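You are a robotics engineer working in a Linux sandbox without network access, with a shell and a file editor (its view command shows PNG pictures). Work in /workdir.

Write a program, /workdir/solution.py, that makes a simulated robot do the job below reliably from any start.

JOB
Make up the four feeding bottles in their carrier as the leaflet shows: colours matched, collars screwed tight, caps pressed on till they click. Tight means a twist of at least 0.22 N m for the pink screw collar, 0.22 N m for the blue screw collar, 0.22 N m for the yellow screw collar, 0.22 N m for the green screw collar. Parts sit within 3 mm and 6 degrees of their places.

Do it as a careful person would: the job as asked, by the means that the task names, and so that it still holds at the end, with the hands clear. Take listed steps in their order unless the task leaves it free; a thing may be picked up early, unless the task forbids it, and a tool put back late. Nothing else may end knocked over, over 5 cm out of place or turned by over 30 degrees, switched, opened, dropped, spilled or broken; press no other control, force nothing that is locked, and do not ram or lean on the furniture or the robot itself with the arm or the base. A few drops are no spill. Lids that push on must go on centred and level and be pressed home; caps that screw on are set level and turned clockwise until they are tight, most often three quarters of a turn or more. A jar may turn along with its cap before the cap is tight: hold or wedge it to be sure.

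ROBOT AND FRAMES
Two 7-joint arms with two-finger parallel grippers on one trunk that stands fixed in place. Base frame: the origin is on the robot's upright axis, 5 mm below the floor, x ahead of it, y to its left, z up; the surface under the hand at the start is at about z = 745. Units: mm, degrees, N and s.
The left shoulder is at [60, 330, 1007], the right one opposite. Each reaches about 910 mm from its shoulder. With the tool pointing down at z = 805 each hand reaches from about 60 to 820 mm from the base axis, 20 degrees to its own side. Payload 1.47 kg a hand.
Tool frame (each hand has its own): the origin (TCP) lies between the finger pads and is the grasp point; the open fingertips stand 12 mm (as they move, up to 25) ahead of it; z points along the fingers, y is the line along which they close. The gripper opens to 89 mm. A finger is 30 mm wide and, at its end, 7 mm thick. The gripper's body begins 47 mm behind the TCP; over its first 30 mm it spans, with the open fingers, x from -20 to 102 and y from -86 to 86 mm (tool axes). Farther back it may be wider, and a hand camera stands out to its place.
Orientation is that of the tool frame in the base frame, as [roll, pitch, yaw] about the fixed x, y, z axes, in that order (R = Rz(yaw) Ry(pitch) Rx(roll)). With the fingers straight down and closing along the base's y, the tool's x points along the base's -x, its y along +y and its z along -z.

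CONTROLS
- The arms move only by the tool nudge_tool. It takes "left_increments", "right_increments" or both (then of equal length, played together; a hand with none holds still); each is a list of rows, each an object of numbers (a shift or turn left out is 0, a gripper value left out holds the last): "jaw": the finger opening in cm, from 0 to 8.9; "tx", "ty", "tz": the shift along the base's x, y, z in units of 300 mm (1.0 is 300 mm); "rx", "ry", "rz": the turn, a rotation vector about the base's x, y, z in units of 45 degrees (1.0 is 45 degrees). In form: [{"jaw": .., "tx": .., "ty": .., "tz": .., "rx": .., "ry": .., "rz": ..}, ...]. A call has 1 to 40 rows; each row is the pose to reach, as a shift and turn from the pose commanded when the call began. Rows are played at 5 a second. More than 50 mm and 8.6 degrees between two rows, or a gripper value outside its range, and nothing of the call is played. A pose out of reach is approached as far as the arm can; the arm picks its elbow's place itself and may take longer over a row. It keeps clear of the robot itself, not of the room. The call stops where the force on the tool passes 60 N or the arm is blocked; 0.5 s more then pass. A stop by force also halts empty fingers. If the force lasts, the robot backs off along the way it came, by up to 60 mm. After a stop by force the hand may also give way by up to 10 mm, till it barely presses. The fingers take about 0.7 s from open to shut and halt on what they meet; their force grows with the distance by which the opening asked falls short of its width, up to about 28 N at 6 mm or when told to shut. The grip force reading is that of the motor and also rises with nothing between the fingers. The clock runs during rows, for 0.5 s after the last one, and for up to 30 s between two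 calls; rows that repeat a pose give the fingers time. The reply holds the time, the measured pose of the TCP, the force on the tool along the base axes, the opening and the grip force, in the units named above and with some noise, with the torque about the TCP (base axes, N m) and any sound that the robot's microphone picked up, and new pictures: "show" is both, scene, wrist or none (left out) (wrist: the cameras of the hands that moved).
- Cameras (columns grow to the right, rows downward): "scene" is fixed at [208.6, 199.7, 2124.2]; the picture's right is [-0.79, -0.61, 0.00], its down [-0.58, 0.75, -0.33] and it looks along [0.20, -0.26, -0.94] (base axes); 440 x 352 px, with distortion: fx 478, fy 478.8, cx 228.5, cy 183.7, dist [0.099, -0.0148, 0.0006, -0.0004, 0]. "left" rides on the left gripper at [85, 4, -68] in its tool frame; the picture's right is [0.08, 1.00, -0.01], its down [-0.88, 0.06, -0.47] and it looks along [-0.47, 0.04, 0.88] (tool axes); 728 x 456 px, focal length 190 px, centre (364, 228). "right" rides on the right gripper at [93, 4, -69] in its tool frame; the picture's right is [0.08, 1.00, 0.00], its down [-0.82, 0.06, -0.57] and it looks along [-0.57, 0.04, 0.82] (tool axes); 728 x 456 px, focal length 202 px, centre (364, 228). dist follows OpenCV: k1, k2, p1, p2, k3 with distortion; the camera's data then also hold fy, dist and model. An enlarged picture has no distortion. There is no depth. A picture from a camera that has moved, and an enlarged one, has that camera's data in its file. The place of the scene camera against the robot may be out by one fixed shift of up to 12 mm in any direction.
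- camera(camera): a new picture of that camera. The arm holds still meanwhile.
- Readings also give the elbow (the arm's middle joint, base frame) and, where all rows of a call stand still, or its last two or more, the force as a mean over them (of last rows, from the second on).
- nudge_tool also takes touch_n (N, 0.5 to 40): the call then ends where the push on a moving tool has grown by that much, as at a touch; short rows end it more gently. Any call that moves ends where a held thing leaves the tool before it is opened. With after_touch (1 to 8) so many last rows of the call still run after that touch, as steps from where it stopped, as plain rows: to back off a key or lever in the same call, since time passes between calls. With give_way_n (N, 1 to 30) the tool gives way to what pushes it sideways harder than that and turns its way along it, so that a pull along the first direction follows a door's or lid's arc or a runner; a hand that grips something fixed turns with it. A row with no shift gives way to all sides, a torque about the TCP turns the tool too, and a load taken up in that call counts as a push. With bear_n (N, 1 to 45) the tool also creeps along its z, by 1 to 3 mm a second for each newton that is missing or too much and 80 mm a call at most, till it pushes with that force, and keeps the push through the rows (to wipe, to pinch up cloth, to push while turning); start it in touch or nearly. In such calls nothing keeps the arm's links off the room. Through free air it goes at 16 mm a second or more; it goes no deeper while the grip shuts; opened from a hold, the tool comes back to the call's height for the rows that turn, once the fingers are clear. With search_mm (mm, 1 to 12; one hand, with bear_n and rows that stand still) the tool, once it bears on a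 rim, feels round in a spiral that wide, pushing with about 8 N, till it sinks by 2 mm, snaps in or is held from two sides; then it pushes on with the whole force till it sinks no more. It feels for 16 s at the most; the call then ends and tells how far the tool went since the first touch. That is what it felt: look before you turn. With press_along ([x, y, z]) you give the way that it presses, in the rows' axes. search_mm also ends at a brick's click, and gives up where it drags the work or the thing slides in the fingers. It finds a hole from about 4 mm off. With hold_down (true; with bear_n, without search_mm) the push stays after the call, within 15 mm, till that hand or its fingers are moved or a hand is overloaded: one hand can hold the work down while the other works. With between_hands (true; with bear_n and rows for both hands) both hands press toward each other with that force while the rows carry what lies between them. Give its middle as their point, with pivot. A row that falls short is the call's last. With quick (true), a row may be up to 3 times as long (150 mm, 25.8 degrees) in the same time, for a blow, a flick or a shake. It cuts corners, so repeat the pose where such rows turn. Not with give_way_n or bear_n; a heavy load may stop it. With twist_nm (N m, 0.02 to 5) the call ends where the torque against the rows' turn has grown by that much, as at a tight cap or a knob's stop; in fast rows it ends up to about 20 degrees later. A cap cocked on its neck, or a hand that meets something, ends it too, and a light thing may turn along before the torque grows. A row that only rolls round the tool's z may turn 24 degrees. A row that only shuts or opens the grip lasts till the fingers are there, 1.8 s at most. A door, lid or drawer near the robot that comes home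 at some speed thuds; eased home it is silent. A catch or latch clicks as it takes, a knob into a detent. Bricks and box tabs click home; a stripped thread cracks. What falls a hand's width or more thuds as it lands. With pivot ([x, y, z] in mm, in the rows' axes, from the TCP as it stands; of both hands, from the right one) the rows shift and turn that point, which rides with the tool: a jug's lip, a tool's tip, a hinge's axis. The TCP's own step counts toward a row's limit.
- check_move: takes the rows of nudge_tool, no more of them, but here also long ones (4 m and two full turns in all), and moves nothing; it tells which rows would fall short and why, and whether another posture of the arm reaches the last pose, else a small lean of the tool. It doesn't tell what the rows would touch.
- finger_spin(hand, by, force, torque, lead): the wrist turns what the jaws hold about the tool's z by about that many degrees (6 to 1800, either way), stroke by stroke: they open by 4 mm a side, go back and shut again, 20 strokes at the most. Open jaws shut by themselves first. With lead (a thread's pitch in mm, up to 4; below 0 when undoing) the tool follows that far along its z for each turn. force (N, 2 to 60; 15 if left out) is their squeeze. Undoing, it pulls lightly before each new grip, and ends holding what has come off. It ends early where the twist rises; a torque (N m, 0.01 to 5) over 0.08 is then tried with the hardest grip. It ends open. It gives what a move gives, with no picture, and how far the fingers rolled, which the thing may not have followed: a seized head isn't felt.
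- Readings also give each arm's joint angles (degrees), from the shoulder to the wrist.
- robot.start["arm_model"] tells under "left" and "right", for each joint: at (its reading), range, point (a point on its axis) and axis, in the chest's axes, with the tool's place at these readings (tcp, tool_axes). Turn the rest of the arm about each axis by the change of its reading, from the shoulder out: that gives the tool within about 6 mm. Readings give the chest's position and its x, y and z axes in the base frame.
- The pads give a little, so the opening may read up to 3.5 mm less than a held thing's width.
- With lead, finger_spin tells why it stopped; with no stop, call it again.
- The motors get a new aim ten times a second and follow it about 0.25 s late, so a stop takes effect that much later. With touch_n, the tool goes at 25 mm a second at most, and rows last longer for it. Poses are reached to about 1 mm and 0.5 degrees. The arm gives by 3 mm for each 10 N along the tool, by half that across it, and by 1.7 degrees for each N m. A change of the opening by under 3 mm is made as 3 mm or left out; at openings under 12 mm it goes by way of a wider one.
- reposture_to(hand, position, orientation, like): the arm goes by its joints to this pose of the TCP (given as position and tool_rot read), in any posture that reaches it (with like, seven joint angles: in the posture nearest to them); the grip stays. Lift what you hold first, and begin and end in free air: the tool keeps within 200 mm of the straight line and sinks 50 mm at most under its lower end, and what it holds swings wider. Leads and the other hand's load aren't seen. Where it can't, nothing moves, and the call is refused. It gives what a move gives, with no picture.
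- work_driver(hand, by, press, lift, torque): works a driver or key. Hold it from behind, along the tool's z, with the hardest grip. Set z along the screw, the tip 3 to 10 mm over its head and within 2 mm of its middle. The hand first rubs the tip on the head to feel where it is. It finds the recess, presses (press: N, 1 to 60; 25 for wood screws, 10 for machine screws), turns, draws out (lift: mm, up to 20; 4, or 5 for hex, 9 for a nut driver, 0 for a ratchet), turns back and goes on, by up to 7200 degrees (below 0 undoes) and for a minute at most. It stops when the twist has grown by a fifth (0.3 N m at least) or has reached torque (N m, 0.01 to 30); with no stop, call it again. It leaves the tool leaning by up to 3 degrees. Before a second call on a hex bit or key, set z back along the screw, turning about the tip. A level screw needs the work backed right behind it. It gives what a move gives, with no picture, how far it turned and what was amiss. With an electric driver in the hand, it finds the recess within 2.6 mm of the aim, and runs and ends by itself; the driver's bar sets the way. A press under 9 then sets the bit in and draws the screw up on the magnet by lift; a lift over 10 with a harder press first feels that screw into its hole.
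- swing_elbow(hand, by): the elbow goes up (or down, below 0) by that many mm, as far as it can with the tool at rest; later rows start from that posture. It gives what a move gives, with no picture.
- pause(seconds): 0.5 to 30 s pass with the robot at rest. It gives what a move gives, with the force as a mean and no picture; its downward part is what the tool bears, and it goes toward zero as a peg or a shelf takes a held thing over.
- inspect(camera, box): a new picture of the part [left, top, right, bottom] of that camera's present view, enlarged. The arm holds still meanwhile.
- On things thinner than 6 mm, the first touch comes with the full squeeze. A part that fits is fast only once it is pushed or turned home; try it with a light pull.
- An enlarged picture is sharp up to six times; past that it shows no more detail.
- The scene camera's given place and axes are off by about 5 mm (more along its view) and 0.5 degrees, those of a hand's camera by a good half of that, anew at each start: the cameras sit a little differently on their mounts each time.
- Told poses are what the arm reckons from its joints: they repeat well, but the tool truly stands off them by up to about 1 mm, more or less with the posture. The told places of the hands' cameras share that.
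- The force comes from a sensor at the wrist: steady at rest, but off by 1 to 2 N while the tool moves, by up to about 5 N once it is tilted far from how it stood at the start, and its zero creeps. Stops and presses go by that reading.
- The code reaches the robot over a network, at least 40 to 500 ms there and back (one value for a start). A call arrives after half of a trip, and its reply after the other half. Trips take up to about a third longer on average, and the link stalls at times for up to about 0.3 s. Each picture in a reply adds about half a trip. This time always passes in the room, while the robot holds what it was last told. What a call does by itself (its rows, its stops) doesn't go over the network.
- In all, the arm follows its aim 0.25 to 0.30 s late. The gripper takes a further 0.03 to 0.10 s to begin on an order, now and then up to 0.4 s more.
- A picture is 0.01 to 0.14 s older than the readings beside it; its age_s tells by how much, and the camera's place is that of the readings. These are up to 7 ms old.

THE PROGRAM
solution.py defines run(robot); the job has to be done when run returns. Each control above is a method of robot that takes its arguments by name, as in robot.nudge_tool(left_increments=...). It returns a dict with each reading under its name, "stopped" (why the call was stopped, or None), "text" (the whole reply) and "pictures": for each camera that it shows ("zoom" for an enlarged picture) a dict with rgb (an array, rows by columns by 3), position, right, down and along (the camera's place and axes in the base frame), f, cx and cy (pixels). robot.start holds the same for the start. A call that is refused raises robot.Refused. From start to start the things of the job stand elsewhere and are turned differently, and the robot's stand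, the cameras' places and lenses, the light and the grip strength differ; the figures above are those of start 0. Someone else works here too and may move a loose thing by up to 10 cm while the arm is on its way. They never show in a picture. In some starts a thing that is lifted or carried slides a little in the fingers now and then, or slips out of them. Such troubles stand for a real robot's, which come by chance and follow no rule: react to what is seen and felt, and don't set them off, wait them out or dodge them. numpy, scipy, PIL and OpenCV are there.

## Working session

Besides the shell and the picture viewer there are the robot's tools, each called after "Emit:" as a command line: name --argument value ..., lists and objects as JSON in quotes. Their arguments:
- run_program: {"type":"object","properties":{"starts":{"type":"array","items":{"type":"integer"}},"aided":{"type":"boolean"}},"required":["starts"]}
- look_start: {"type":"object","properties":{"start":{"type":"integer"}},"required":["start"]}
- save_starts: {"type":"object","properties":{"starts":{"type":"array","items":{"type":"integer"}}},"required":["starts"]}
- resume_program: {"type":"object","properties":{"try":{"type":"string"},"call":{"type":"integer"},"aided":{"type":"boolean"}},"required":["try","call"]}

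Start 0 reads:
time_s: 0.0
left_position: [462.4, -14.5, 1081.3]
left_tool_rot: [-180.0, 0.0, 180.0]
left_force: [0.0, 0.1, 0.0]
left_torque: [-0.01, 0.0, 0.0]
left_opening: 88.7
left_grip_force: 0.1
left_joint angles: [29.2, 10.8, 13.0, 85.2, -2.4, 84.3, -137.7]
left_elbow: [145.8, 268.3, 1285.2]
right_position: [473.7, -452.2, 1092.9]
right_tool_rot: [179.9, -0.1, -180.0]
right_force: [0.0, 0.0, 0.0]
right_torque: [0.0, -0.01, 0.0]
right_opening: 88.7
right_grip_force: 0.2
right_joint angles: [-68.6, -13.4, 45.7, 105.7, 9.6, 84.0, 155.2]
right_elbow: [83.1, -285.9, 1301.0]
chest position: [-0.1, 0.1, 1007.1]
chest axes: [[1.0, 0.0003, 0.0], [-0.0003, 1.0, 0.0], [0.0, 0.0, 1.0]]
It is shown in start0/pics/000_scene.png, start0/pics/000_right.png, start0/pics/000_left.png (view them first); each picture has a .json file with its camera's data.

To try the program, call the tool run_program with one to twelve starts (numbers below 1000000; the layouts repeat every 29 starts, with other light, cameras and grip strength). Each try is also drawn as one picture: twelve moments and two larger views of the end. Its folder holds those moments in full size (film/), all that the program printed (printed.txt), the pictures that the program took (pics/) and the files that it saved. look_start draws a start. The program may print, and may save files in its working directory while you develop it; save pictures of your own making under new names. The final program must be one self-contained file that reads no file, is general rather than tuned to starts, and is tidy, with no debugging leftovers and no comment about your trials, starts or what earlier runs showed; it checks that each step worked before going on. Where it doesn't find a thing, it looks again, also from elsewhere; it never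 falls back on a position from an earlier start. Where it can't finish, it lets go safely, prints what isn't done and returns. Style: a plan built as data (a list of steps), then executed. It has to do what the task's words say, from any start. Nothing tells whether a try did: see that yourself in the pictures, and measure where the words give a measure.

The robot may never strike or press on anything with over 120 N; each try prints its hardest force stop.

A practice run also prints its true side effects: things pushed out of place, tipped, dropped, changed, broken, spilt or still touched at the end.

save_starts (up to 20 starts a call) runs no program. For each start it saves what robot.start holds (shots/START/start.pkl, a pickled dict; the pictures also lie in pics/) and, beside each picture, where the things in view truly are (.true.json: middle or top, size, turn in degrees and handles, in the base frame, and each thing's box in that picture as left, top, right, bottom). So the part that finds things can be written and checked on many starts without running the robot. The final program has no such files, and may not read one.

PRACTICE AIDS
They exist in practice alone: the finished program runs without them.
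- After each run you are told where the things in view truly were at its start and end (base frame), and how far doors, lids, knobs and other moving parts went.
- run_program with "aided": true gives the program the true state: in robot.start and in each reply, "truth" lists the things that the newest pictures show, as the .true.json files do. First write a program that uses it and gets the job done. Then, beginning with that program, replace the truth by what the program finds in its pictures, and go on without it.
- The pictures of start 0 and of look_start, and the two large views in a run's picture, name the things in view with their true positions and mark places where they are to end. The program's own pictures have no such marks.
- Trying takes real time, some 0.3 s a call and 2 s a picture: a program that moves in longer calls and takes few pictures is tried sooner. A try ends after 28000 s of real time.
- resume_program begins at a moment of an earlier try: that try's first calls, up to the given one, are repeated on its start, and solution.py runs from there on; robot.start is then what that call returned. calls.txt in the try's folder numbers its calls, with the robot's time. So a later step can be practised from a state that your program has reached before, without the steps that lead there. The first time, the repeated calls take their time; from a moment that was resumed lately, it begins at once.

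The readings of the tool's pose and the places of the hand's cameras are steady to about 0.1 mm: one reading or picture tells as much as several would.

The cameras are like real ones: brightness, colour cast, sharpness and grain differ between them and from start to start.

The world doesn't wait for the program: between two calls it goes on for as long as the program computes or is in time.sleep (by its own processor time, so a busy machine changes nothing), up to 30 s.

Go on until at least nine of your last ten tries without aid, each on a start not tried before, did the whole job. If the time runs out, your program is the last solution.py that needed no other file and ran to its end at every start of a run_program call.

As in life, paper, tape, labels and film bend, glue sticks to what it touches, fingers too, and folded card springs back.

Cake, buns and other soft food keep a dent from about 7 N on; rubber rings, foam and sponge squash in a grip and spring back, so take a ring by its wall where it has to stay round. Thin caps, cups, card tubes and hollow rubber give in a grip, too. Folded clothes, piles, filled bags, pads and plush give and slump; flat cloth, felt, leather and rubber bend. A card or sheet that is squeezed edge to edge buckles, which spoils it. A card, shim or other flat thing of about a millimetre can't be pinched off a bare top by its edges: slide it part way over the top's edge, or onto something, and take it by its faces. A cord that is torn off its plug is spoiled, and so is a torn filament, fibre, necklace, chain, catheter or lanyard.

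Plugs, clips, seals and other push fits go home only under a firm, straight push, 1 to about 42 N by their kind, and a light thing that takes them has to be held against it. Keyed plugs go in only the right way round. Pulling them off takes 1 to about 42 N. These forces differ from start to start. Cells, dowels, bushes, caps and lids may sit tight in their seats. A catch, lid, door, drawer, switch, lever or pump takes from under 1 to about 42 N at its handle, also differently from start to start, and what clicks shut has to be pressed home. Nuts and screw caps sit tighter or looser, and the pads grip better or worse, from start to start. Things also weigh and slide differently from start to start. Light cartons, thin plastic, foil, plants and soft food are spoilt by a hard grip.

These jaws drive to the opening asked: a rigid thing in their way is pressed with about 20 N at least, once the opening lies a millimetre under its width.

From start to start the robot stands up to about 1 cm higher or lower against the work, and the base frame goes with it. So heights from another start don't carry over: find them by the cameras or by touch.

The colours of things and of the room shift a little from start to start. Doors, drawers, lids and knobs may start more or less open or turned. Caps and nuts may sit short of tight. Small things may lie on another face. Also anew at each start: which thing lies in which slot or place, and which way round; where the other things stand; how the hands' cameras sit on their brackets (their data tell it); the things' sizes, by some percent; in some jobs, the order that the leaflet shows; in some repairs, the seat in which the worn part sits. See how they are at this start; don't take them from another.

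```bash
cd /workdir; ls -laR . | head -50; for f in start0/pics/*.json; do echo $f; cat $f; echo; done; nproc; python3 -c "import cv2, scipy, numpy; print(cv2.__version__, scipy.__version__, numpy.__version__)"
```

```text
.:
total 16
drwxr-xr-x  4 agent agent 4096 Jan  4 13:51 .
drwxr-xr-x 22 root  root  4096 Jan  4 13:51 ..
drwxr-xr-x  2 agent agent 4096 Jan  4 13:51 pics
drwxr-xr-x  3 agent agent 4096 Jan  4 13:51 start0

./pics:
total 8
drwxr-xr-x 2 agent agent 4096 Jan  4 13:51 .
drwxr-xr-x 4 agent agent 4096 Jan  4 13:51 ..

./start0:
total 12
drwxr-xr-x 3 agent agent 4096 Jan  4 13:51 .
drwxr-xr-x 4 agent agent 4096 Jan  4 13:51 ..
drwxr-xr-x 2 agent agent 4096 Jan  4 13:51 pics

./start0/pics:
total 1384
drwxr-xr-x 2 agent agent   4096 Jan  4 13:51 .
drwxr-xr-x 3 agent agent   4096 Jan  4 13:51 ..
-rw-r--r-- 1 agent agent    195 Jan  1  1970 000_left.json
-rw-r--r-- 1 agent agent 551039 Jan  1  1970 000_left.png
-rw-r--r-- 1 agent agent    194 Jan  1  1970 000_right.json
-rw-r--r-- 1 agent agent 566504 Jan  1  1970 000_right.png
-rw-r--r-- 1 agent agent    271 Jan  1  1970 000_scene.json
-rw-r--r-- 1 agent agent 271477 Jan  1  1970 000_scene.png
start0/pics/000_left.json
{"position": [376.3, -11.6, 1148.7], "right": [-0.0757, 0.9971, 0.0092], "down": [0.8799, 0.0625, 0.471], "along": [0.4691, 0.0438, -0.8821], "f": 189.6, "cx": 364.0, "cy": 228.0, "age_s": 0.028}
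start0/pics/000_right.json
{"position": [380.3, -449.0, 1162.5], "right": [-0.0764, 0.9971, -0.0002], "down": [0.82, 0.063, 0.569], "along": [0.5673, 0.0433, -0.8223], "f": 201.6, "cx": 364.0, "cy": 228.0, "age_s": 0.028}
start0/pics/000_scene.json
{"position": [208.6, 199.7, 2124.2], "right": [-0.792, -0.6105, 0.0], "down": [-0.5763, 0.7477, -0.33], "along": [0.2015, -0.2613, -0.944], "f": 478.0, "cx": 228.5, "cy": 183.7, "fy": 478.8, "dist": [0.099, -0.0148, 0.0006, -0.0004, 0], "model": "radial", "age_s": 0.079}
2
4.12.0 1.16.1 2.3.5
```

View /workdir/start0/pics/000_scene.png

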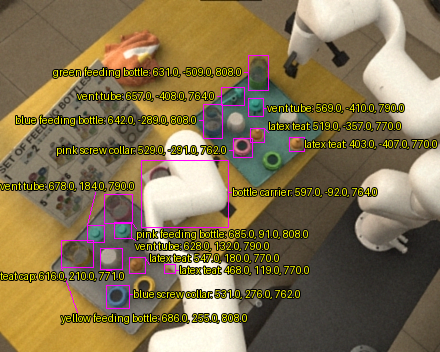

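View /workdir/start0/pics/000_right.png

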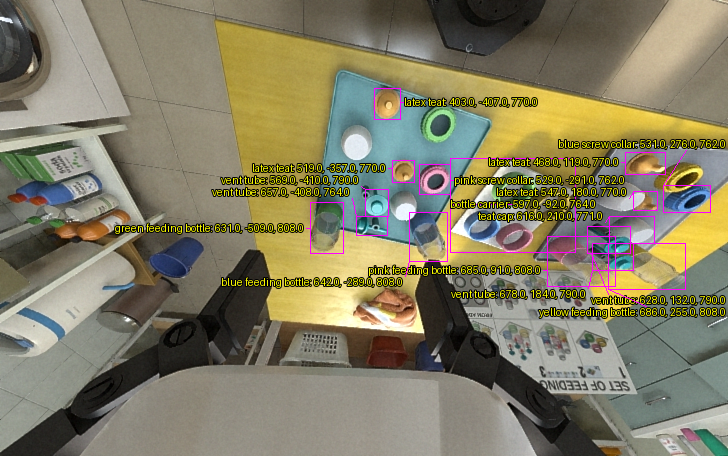

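View /workdir/start0/pics/000_left.png

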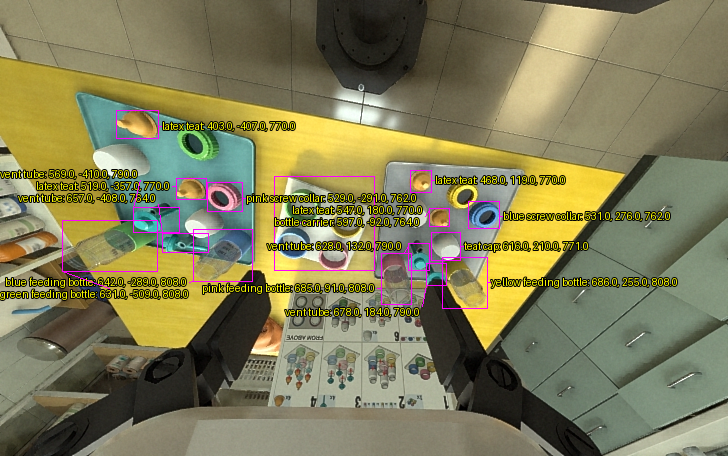

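Emit:
save_starts --starts '[0,1,2,3,4,5,6,7,8,9,10,11]'

```text
shots/0: start.pkl, pics/000_scene.true.json, pics/000_right.true.json, pics/000_left.true.json
shots/1: start.pkl, pics/000_scene.true.json, pics/000_right.true.json, pics/000_left.true.json
shots/2: start.pkl, pics/000_scene.true.json, pics/000_right.true.json, pics/000_left.true.json
shots/3: start.pkl, pics/000_scene.true.json, pics/000_right.true.json, pics/000_left.true.json
shots/4: start.pkl, pics/000_scene.true.json, pics/000_right.true.json, pics/000_left.true.json
shots/5: start.pkl, pics/000_scene.true.json, pics/000_right.true.json, pics/000_left.true.json
shots/6: start.pkl, pics/000_scene.true.json, pics/000_right.true.json, pics/000_left.true.json
shots/7: start.pkl, pics/000_scene.true.json, pics/000_right.true.json, pics/000_left.true.json
shots/8: start.pkl, pics/000_scene.true.json, pics/000_right.true.json, pics/000_left.true.json
shots/9: start.pkl, pics/000_scene.true.json, pics/000_right.true.json, pics/000_left.true.json
shots/10: start.pkl, pics/000_scene.true.json, pics/000_right.true.json, pics/000_left.true.json
shots/11: start.pkl, pics/000_scene.true.json, pics/000_right.true.json, pics/000_left.true.json
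```

Emit:
look_start --start 1

```text
time_s: 0.0
left_position: [394.9, 549.6, 1085.0]
left_tool_rot: [-180.0, 0.0, -180.0]
left_force: [0.0, 0.0, 0.1]
left_torque: [-0.01, 0.0, 0.0]
left_opening: 88.7
left_grip_force: 0.0
left_joint angles: [-63.4, -17.0, 25.4, 113.1, 7.2, 82.3, 140.1]
left_elbow: [62.0, 284.0, 1301.2]
right_position: [439.0, -304.4, 990.3]
right_tool_rot: [-179.8, 0.0, 179.9]
right_force: [0.0, 0.0, 0.0]
right_torque: [0.0, 0.0, 0.0]
right_opening: 88.7
right_grip_force: 0.0
right_joint angles: [76.4, -40.7, -58.0, 129.2, -34.7, 77.9, -145.7]
right_elbow: [63.0, -505.9, 1247.0]
chest position: [0.0, 0.2, 1007.0]
chest axes: [[1.0, -0.0005, 0.0], [0.0005, 1.0, 0.0], [0.0, 0.0, 1.0]]
pictures: runs/002_start1/pics/000_scene.png, runs/002_start1/pics/000_right.png, runs/002_start1/pics/000_left.png
```

```bash
cd /workdir; ls -R shots/0; for c in scene left right; do cat shots/0/pics/000_$c.true.json; echo; done; python3 -c "
import pickle
s=pickle.load(open('shots/0/start.pkl','rb'))
for k,v in s.items():
    if k!='pictures': print(k,':',v)
for k,v in s['pictures'].items(): print(k,{a:(b if a!='rgb' else b.shape) for a,b in v.items()})
"
```

```text
shots/0:
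pics
start.pkl

shots/0/pics:
000_left.json
000_left.png
000_left.true.json
000_right.json
000_right.png
000_right.true.json
000_scene.json
000_scene.png
000_scene.true.json
{"time_s": 0.0, "things": [{"name": "bottle carrier", "centre": [597.0, -92.0, 764.0], "size": [192.0, 192.0, 38.0], "yaw": -107.0, "tilt": 0, "foot_top_z": [745.0, 784.0], "box": [141, 160, 228, 227]}, {"name": "pink feeding bottle", "centre": [685.0, 91.0, 808.0], "size": [59.0, 59.0, 117.0], "yaw": 176.0, "tilt": 0, "foot_top_z": [750.0, 867.0], "box": [104, 194, 132, 223]}, {"name": "vent tube", "centre": [678.0, 184.0, 790.0], "size": [45.0, 45.0, 81.0], "yaw": -57.0, "tilt": 0, "foot_top_z": [750.0, 831.0], "box": [87, 225, 104, 242]}, {"name": "latex teat", "centre": [547.0, 180.0, 770.0], "size": [44.0, 44.0, 40.0], "yaw": 160.0, "tilt": 0, "foot_top_z": [750.0, 790.0], "box": [129, 257, 145, 273]}, {"name": "blue feeding bottle", "centre": [642.0, -289.0, 808.0], "size": [59.0, 59.0, 117.0], "yaw": -137.0, "tilt": 0, "foot_top_z": [750.0, 867.0], "box": [203, 104, 222, 138]}, {"name": "vent tube", "centre": [628.0, 132.0, 790.0], "size": [45.0, 45.0, 81.0], "yaw": -80.0, "tilt": 0, "foot_top_z": [750.0, 831.0], "box": [114, 222, 131, 238]}, {"name": "latex teat", "centre": [468.0, 119.0, 770.0], "size": [44.0, 44.0, 40.0], "yaw": -125.0, "tilt": 0, "foot_top_z": [750.0, 790.0], "box": [164, 264, 175, 273]}, {"name": "yellow feeding bottle", "centre": [686.0, 255.0, 808.0], "size": [59.0, 59.0, 117.0], "yaw": 19.0, "tilt": 0, "foot_top_z": [750.0, 867.0], "box": [61, 240, 93, 267]}, {"name": "vent tube", "centre": [657.0, -408.0, 764.0], "size": [45.0, 45.0, 81.0], "yaw": -23.0, "tilt": 74, "foot_top_z": [732.0, 797.0], "box": [221, 87, 244, 105]}, {"name": "latex teat", "centre": [519.0, -357.0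, 770.0], "size": [44.0, 44.0, 40.0], "yaw": 152.0, "tilt": 0, "foot_top_z": [750.0, 790.0], "box": [250, 128, 264, 142]}, {"name": "green feeding bottle", "centre": [631.0, -509.0, 808.0], "size": [59.0, 59.0, 117.0], "yaw": 166.0, "tilt": 0, "foot_top_z": [750.0, 867.0], "box": [248, 55, 268, 90]}, {"name": "vent tube", "centre": [569.0, -410.0, 790.0], "size": [45.0, 45.0, 81.0], "yaw": 117.0, "tilt": 0, "foot_top_z": [750.0, 831.0], "box": [248, 98, 263, 116]}, {"name": "latex teat", "centre": [403.0, -407.0, 770.0], "size": [44.0, 44.0, 40.0], "yaw": -157.0, "tilt": 0, "foot_top_z": [750.0, 790.0], "box": [289, 137, 304, 151]}, {"name": "pink screw collar", "centre": [529.0, -291.0, 762.0], "size": [58.0, 58.0, 25.0], "yaw": -56.0, "tilt": 0, "foot_top_z": [750.0, 774.0], "box": [233, 138, 252, 157]}, {"name": "teat cap", "centre": [616.0, 210.0, 771.0], "size": [57.0, 57.0, 44.0], "yaw": -95.0, "tilt": 0, "foot_top_z": [750.0, 793.0], "box": [100, 248, 122, 269]}, {"name": "blue screw collar", "centre": [531.0, 276.0, 762.0], "size": [58.0, 58.0, 25.0], "yaw": 90.0, "tilt": 0, "foot_top_z": [750.0, 774.0], "box": [106, 285, 129, 308]}]}
{"time_s": 0.0, "things": [{"name": "bottle carrier", "centre": [597.0, -92.0, 764.0], "size": [192.0, 192.0, 38.0], "yaw": -107.0, "tilt": 0, "foot_top_z": [745.0, 784.0], "box": [274, 176, 374, 270]}, {"name": "pink feeding bottle", "centre": [685.0, 91.0, 808.0], "size": [59.0, 59.0, 117.0], "yaw": 176.0, "tilt": 0, "foot_top_z": [750.0, 867.0], "box": [381, 253, 411, 304]}, {"name": "vent tube", "centre": [678.0, 184.0, 790.0], "size": [45.0, 45.0, 81.0], "yaw": -57.0, "tilt": 0, "foot_top_z": [750.0, 831.0], "box": [426, 263, 446, 285]}, {"name": "latex teat", "centre": [547.0, 180.0, 770.0], "size": [44.0, 44.0, 40.0], "yaw":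 160.0, "tilt": 0, "foot_top_z": [750.0, 790.0], "box": [429, 208, 449, 226]}, {"name": "blue feeding bottle", "centre": [642.0, -289.0, 808.0], "size": [59.0, 59.0, 117.0], "yaw": -137.0, "tilt": 0, "foot_top_z": [750.0, 867.0], "box": [193, 229, 252, 281]}, {"name": "vent tube", "centre": [628.0, 132.0, 790.0], "size": [45.0, 45.0, 81.0], "yaw": -80.0, "tilt": 0, "foot_top_z": [750.0, 831.0], "box": [408, 243, 429, 270]}, {"name": "latex teat", "centre": [468.0, 119.0, 770.0], "size": [44.0, 44.0, 40.0], "yaw": -125.0, "tilt": 0, "foot_top_z": [750.0, 790.0], "box": [410, 170, 431, 192]}, {"name": "yellow feeding bottle", "centre": [686.0, 255.0, 808.0], "size": [59.0, 59.0, 117.0], "yaw": 19.0, "tilt": 0, "foot_top_z": [750.0, 867.0], "box": [442, 257, 487, 308]}, {"name": "vent tube", "centre": [657.0, -408.0, 764.0], "size": [45.0, 45.0, 81.0], "yaw": -23.0, "tilt": 74, "foot_top_z": [732.0, 797.0], "box": [162, 233, 208, 252]}, {"name": "latex teat", "centre": [519.0, -357.0, 770.0], "size": [44.0, 44.0, 40.0], "yaw": 152.0, "tilt": 0, "foot_top_z": [750.0, 790.0], "box": [176, 178, 206, 199]}, {"name": "green feeding bottle", "centre": [631.0, -509.0, 808.0], "size": [59.0, 59.0, 117.0], "yaw": 166.0, "tilt": 0, "foot_top_z": [750.0, 867.0], "box": [62, 220, 157, 271]}, {"name": "vent tube", "centre": [569.0, -410.0, 790.0], "size": [45.0, 45.0, 81.0], "yaw": 117.0, "tilt": 0, "foot_top_z": [750.0, 831.0], "box": [133, 207, 179, 232]}, {"name": "latex teat", "centre": [403.0, -407.0, 770.0], "size": [44.0, 44.0, 40.0], "yaw": -157.0, "tilt": 0, "foot_top_z": [750.0, 790.0], "box": [116, 110, 158, 138]}, {"name": "pink screw collar", "centre": [529.0, -291.0, 762.0], "size": [58.0, 58.0, 25.0], "yaw": -56.0, "tilt": 0, "foot_top_z": [750.0, 774.0], "box": [207, 182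, 242, 211]}, {"name": "teat cap", "centre": [616.0, 210.0, 771.0], "size": [57.0, 57.0, 44.0], "yaw": -95.0, "tilt": 0, "foot_top_z": [750.0, 793.0], "box": [431, 232, 460, 260]}, {"name": "blue screw collar", "centre": [531.0, 276.0, 762.0], "size": [58.0, 58.0, 25.0], "yaw": 90.0, "tilt": 0, "foot_top_z": [750.0, 774.0], "box": [468, 201, 499, 228]}]}
{"time_s": 0.0, "things": [{"name": "bottle carrier", "centre": [597.0, -92.0, 764.0], "size": [192.0, 192.0, 38.0], "yaw": -107.0, "tilt": 0, "foot_top_z": [745.0, 784.0], "box": [450, 158, 575, 252]}, {"name": "pink feeding bottle", "centre": [685.0, 91.0, 808.0], "size": [59.0, 59.0, 117.0], "yaw": 176.0, "tilt": 0, "foot_top_z": [750.0, 867.0], "box": [547, 236, 615, 286]}, {"name": "vent tube", "centre": [678.0, 184.0, 790.0], "size": [45.0, 45.0, 81.0], "yaw": -57.0, "tilt": 0, "foot_top_z": [750.0, 831.0], "box": [592, 243, 633, 270]}, {"name": "latex teat", "centre": [547.0, 180.0, 770.0], "size": [44.0, 44.0, 40.0], "yaw": 160.0, "tilt": 0, "foot_top_z": [750.0, 790.0], "box": [633, 191, 657, 210]}, {"name": "blue feeding bottle", "centre": [642.0, -289.0, 808.0], "size": [59.0, 59.0, 117.0], "yaw": -137.0, "tilt": 0, "foot_top_z": [750.0, 867.0], "box": [409, 212, 447, 261]}, {"name": "vent tube", "centre": [628.0, 132.0, 790.0], "size": [45.0, 45.0, 81.0], "yaw": -80.0, "tilt": 0, "foot_top_z": [750.0, 831.0], "box": [587, 226, 630, 253]}, {"name": "latex teat", "centre": [468.0, 119.0, 770.0], "size": [44.0, 44.0, 40.0], "yaw": -125.0, "tilt": 0, "foot_top_z": [750.0, 790.0], "box": [625, 152, 665, 174]}, {"name": "yellow feeding bottle", "centre": [686.0, 255.0, 808.0], "size": [59.0, 59.0, 117.0], "yaw": 19.0, "tilt": 0, "foot_top_z": [750.0, 867.0], "box": [608, 243, 685, 289]}, {"name": "vent tube", "centre":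 [657.0, -408.0, 764.0], "size": [45.0, 45.0, 81.0], "yaw": -23.0, "tilt": 74, "foot_top_z": [732.0, 797.0], "box": [356, 216, 387, 235]}, {"name": "latex teat", "centre": [519.0, -357.0, 770.0], "size": [44.0, 44.0, 40.0], "yaw": 152.0, "tilt": 0, "foot_top_z": [750.0, 790.0], "box": [392, 160, 414, 182]}, {"name": "green feeding bottle", "centre": [631.0, -509.0, 808.0], "size": [59.0, 59.0, 117.0], "yaw": 166.0, "tilt": 0, "foot_top_z": [750.0, 867.0], "box": [310, 202, 343, 253]}, {"name": "vent tube", "centre": [569.0, -410.0, 790.0], "size": [45.0, 45.0, 81.0], "yaw": 117.0, "tilt": 0, "foot_top_z": [750.0, 831.0], "box": [365, 189, 388, 216]}, {"name": "latex teat", "centre": [403.0, -407.0, 770.0], "size": [44.0, 44.0, 40.0], "yaw": -157.0, "tilt": 0, "foot_top_z": [750.0, 790.0], "box": [374, 88, 400, 119]}, {"name": "pink screw collar", "centre": [529.0, -291.0, 762.0], "size": [58.0, 58.0, 25.0], "yaw": -56.0, "tilt": 0, "foot_top_z": [750.0, 774.0], "box": [419, 164, 450, 194]}, {"name": "teat cap", "centre": [616.0, 210.0, 771.0], "size": [57.0, 57.0, 44.0], "yaw": -95.0, "tilt": 0, "foot_top_z": [750.0, 793.0], "box": [609, 216, 654, 243]}, {"name": "blue screw collar", "centre": [531.0, 276.0, 762.0], "size": [58.0, 58.0, 25.0], "yaw": 90.0, "tilt": 0, "foot_top_z": [750.0, 774.0], "box": [663, 185, 710, 212]}]}
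stopped : None
text : time_s: 0.0
left_position: [462.4, -14.5, 1081.3]
left_tool_rot: [-180.0, 0.0, 180.0]
left_force: [0.0, 0.1, 0.0]
left_torque: [-0.01, 0.0, 0.0]
left_opening: 88.7
left_grip_force: 0.1
left_joint angles: [29.2, 10.8, 13.0, 85.2, -2.4, 84.3, -137.7]
left_elbow: [145.8, 268.3, 1285.2]
right_position: [473.7, -452.2, 1092.9]
right_tool_rot: [179.9, -0.1, -180.0]
right_force: [0.0, 0.0, 0.0]
right_torque: [0.0, -0.01, 0.0]
right_opening: 88.7
right_grip_force: 0.2
right_joint angles: [-68.6, -13.4, 45.7, 105.7, 9.6, 84.0, 155.2]
right_elbow: [83.1, -285.9, 1301.0]
chest position: [-0.1, 0.1, 1007.1]
chest axes: [[1.0, 0.0003, 0.0], [-0.0003, 1.0, 0.0], [0.0, 0.0, 1.0]]
time_s : 0.0
left_position : [462.4, -14.5, 1081.3]
left_tool_rot : [-180.0, 0.0, 180.0]
left_force : [0.0, 0.1, 0.0]
left_torque : [-0.01, 0.0, 0.0]
left_opening : 88.7
left_grip_force : 0.1
left_joint angles : [29.2, 10.8, 13.0, 85.2, -2.4, 84.3, -137.7]
left_elbow : [145.8, 268.3, 1285.2]
right_position : [473.7, -452.2, 1092.9]
right_tool_rot : [179.9, -0.1, -180.0]
right_force : [0.0, 0.0, 0.0]
right_torque : [0.0, -0.01, 0.0]
right_opening : 88.7
right_grip_force : 0.2
right_joint angles : [-68.6, -13.4, 45.7, 105.7, 9.6, 84.0, 155.2]
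right_elbow : [83.1, -285.9, 1301.0]
chest position : [-0.1, 0.1, 1007.1]
chest axes : [[1.0, 0.0003, 0.0], [-0.0003, 1.0, 0.0], [0.0, 0.0, 1.0]]
arm_model : {'left': {'at': [29.21, 10.81, 13.01, 85.18, -2.4, 84.29, -137.75], 'range': [[-175.0, 175.0], [-116.0, 118.0], [-175.0, 175.0], [-3.0, 181.0], [-175.0, 175.0], [-95.0, 178.0], [-175.0, 175.0]], 'point': [[60.0, 330.0, 0.0], [60.0, 330.0, 0.0], [108.0, 303.2, 287.8], [146.0, 268.3, 278.2], [406.2, 36.5, 321.2], [406.2, 36.5, 321.2], [462.5, -14.7, 224.2]], 'axis': [[0.0, 0.0, -1.0], [0.4881, 0.8728, 0.0], [-0.1637, 0.0915, -0.9823], [0.6686, 0.7424, -0.0422], [-0.7366, 0.669, 0.0995], [0.6723, 0.7403, -0.0006], [0.0004, 0.0005, 1.0]], 'slides': [False, False, False, False, False, False, False], 'tcp': [462.4, -14.7, 74.4], 'tool_axes': [[-1.0, -0.0002, 0.0004], [-0.0002, 1.0, -0.0005], [-0.0004, -0.0005, -1.0]]}, 'right': {'at': [-68.64, -13.42, 45.66, 105.7, 9.63, 84.01, 155.19], 'range': [[-175.0, 175.0], [-116.0, 118.0], [-175.0, 175.0], [-3.0, 181.0], [-175.0, 175.0], [-95.0, 178.0], [-175.0, 175.0]], 'point': [[60.0, -330.0, 0.0], [60.0, -330.0, 0.0], [35.2, -266.7, 285.0], [83.2, -286.2, 293.5], [405.2, -420.8, 332.8], [405.2, -420.8, 332.8], [473.9, -452.6, 235.6]], 'axis': [[0.0, 0.0, 1.0], [0.9313, 0.3642, 0.0], [-0.0845, 0.2161, 0.9727], [0.3975, 0.9025, -0.166], [0.9025, -0.4172, -0.107], [0.4196, 0.9077, 0.0004], [-0.0023, 0.0015, -1.0]], 'slides': [False, False, False, False, False, False, False], 'tcp': [473.6, -452.3, 85.8], 'tool_axes': [[-1.0, 0.0, 0.0023], [0.0, 1.0, 0.0015], [-0.0023, 0.0015, -1.0]]}}
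scene {'position': array([ 208.6,  199.7, 2124.2]), 'right': array([-0.792 , -0.6105,  0.    ]), 'down': array([-0.5763,  0.7477, -0.33  ]), 'along': array([ 0.2015, -0.2613, -0.944 ]), 'f': 478.0, 'cx': 228.5, 'cy': 183.7, 'fy': 478.8, 'dist': array([ 0.099 , -0.0148,  0.0006, -0.0004,  0.    ]), 'model': 'radial', 'age_s': 0.079, 'rgb': (352, 440, 3)}
right {'position': array([ 380.3, -449. , 1162.5]), 'right': array([-7.640e-02,  9.971e-01, -2.000e-04]), 'down': array([0.82 , 0.063, 0.569]), 'along': array([ 0.5673,  0.0433, -0.8223]), 'f': 201.6, 'cx': 364.0, 'cy': 228.0, 'age_s': 0.028, 'rgb': (456, 728, 3)}
left {'position': array([ 376.3,  -11.6, 1148.7]), 'right': array([-0.0757,  0.9971,  0.0092]), 'down': array([0.8799, 0.0625, 0.471 ]), 'along': array([ 0.4691,  0.0438, -0.8821]), 'f': 189.6, 'cx': 364.0, 'cy': 228.0, 'age_s': 0.028, 'rgb': (456, 728, 3)}
```

View /workdir/runs/002_start1/pics/000_right.png

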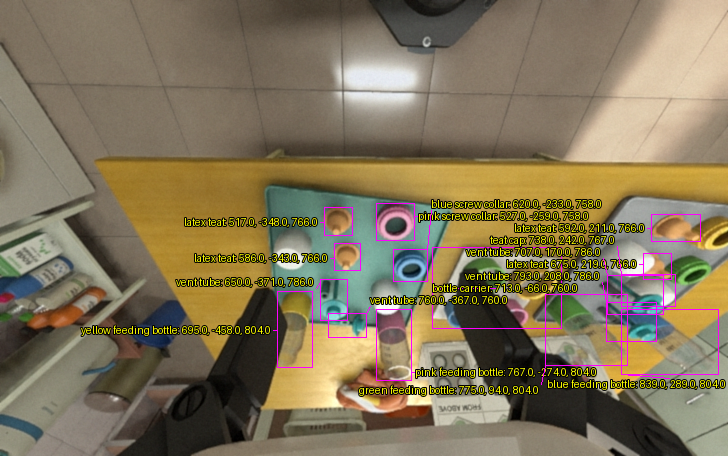

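View /workdir/runs/002_start1/pics/000_scene.png

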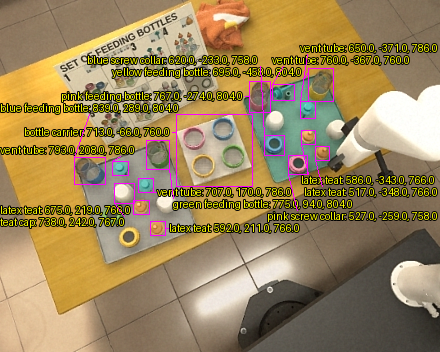

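Emit:
save_starts --starts '[12,13,14,15,16,17,18,19,20,21,22,23,24,25,26,27,28]'

```text
shots/12: start.pkl, pics/000_scene.true.json, pics/000_right.true.json, pics/000_left.true.json
shots/13: start.pkl, pics/000_scene.true.json, pics/000_right.true.json, pics/000_left.true.json
shots/14: start.pkl, pics/000_scene.true.json, pics/000_right.true.json, pics/000_left.true.json
shots/15: start.pkl, pics/000_scene.true.json, pics/000_right.true.json, pics/000_left.true.json
shots/16: start.pkl, pics/000_scene.true.json, pics/000_right.true.json, pics/000_left.true.json
shots/17: start.pkl, pics/000_scene.true.json, pics/000_right.true.json, pics/000_left.true.json
shots/18: start.pkl, pics/000_scene.true.json, pics/000_right.true.json, pics/000_left.true.json
shots/19: start.pkl, pics/000_scene.true.json, pics/000_right.true.json, pics/000_left.true.json
shots/20: start.pkl, pics/000_scene.true.json, pics/000_right.true.json, pics/000_left.true.json
shots/21: start.pkl, pics/000_scene.true.json, pics/000_right.true.json, pics/000_left.true.json
shots/22: start.pkl, pics/000_scene.true.json, pics/000_right.true.json, pics/000_left.true.json
shots/23: start.pkl, pics/000_scene.true.json, pics/000_right.true.json, pics/000_left.true.json
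shots/24: start.pkl, pics/000_scene.true.json, pics/000_right.true.json, pics/000_left.true.json
shots/25: start.pkl, pics/000_scene.true.json, pics/000_right.true.json, pics/000_left.true.json
shots/26: start.pkl, pics/000_scene.true.json, pics/000_right.true.json, pics/000_left.true.json
shots/27: start.pkl, pics/000_scene.true.json, pics/000_right.true.json, pics/000_left.true.json
shots/28: start.pkl, pics/000_scene.true.json, pics/000_right.true.json, pics/000_left.true.json
```

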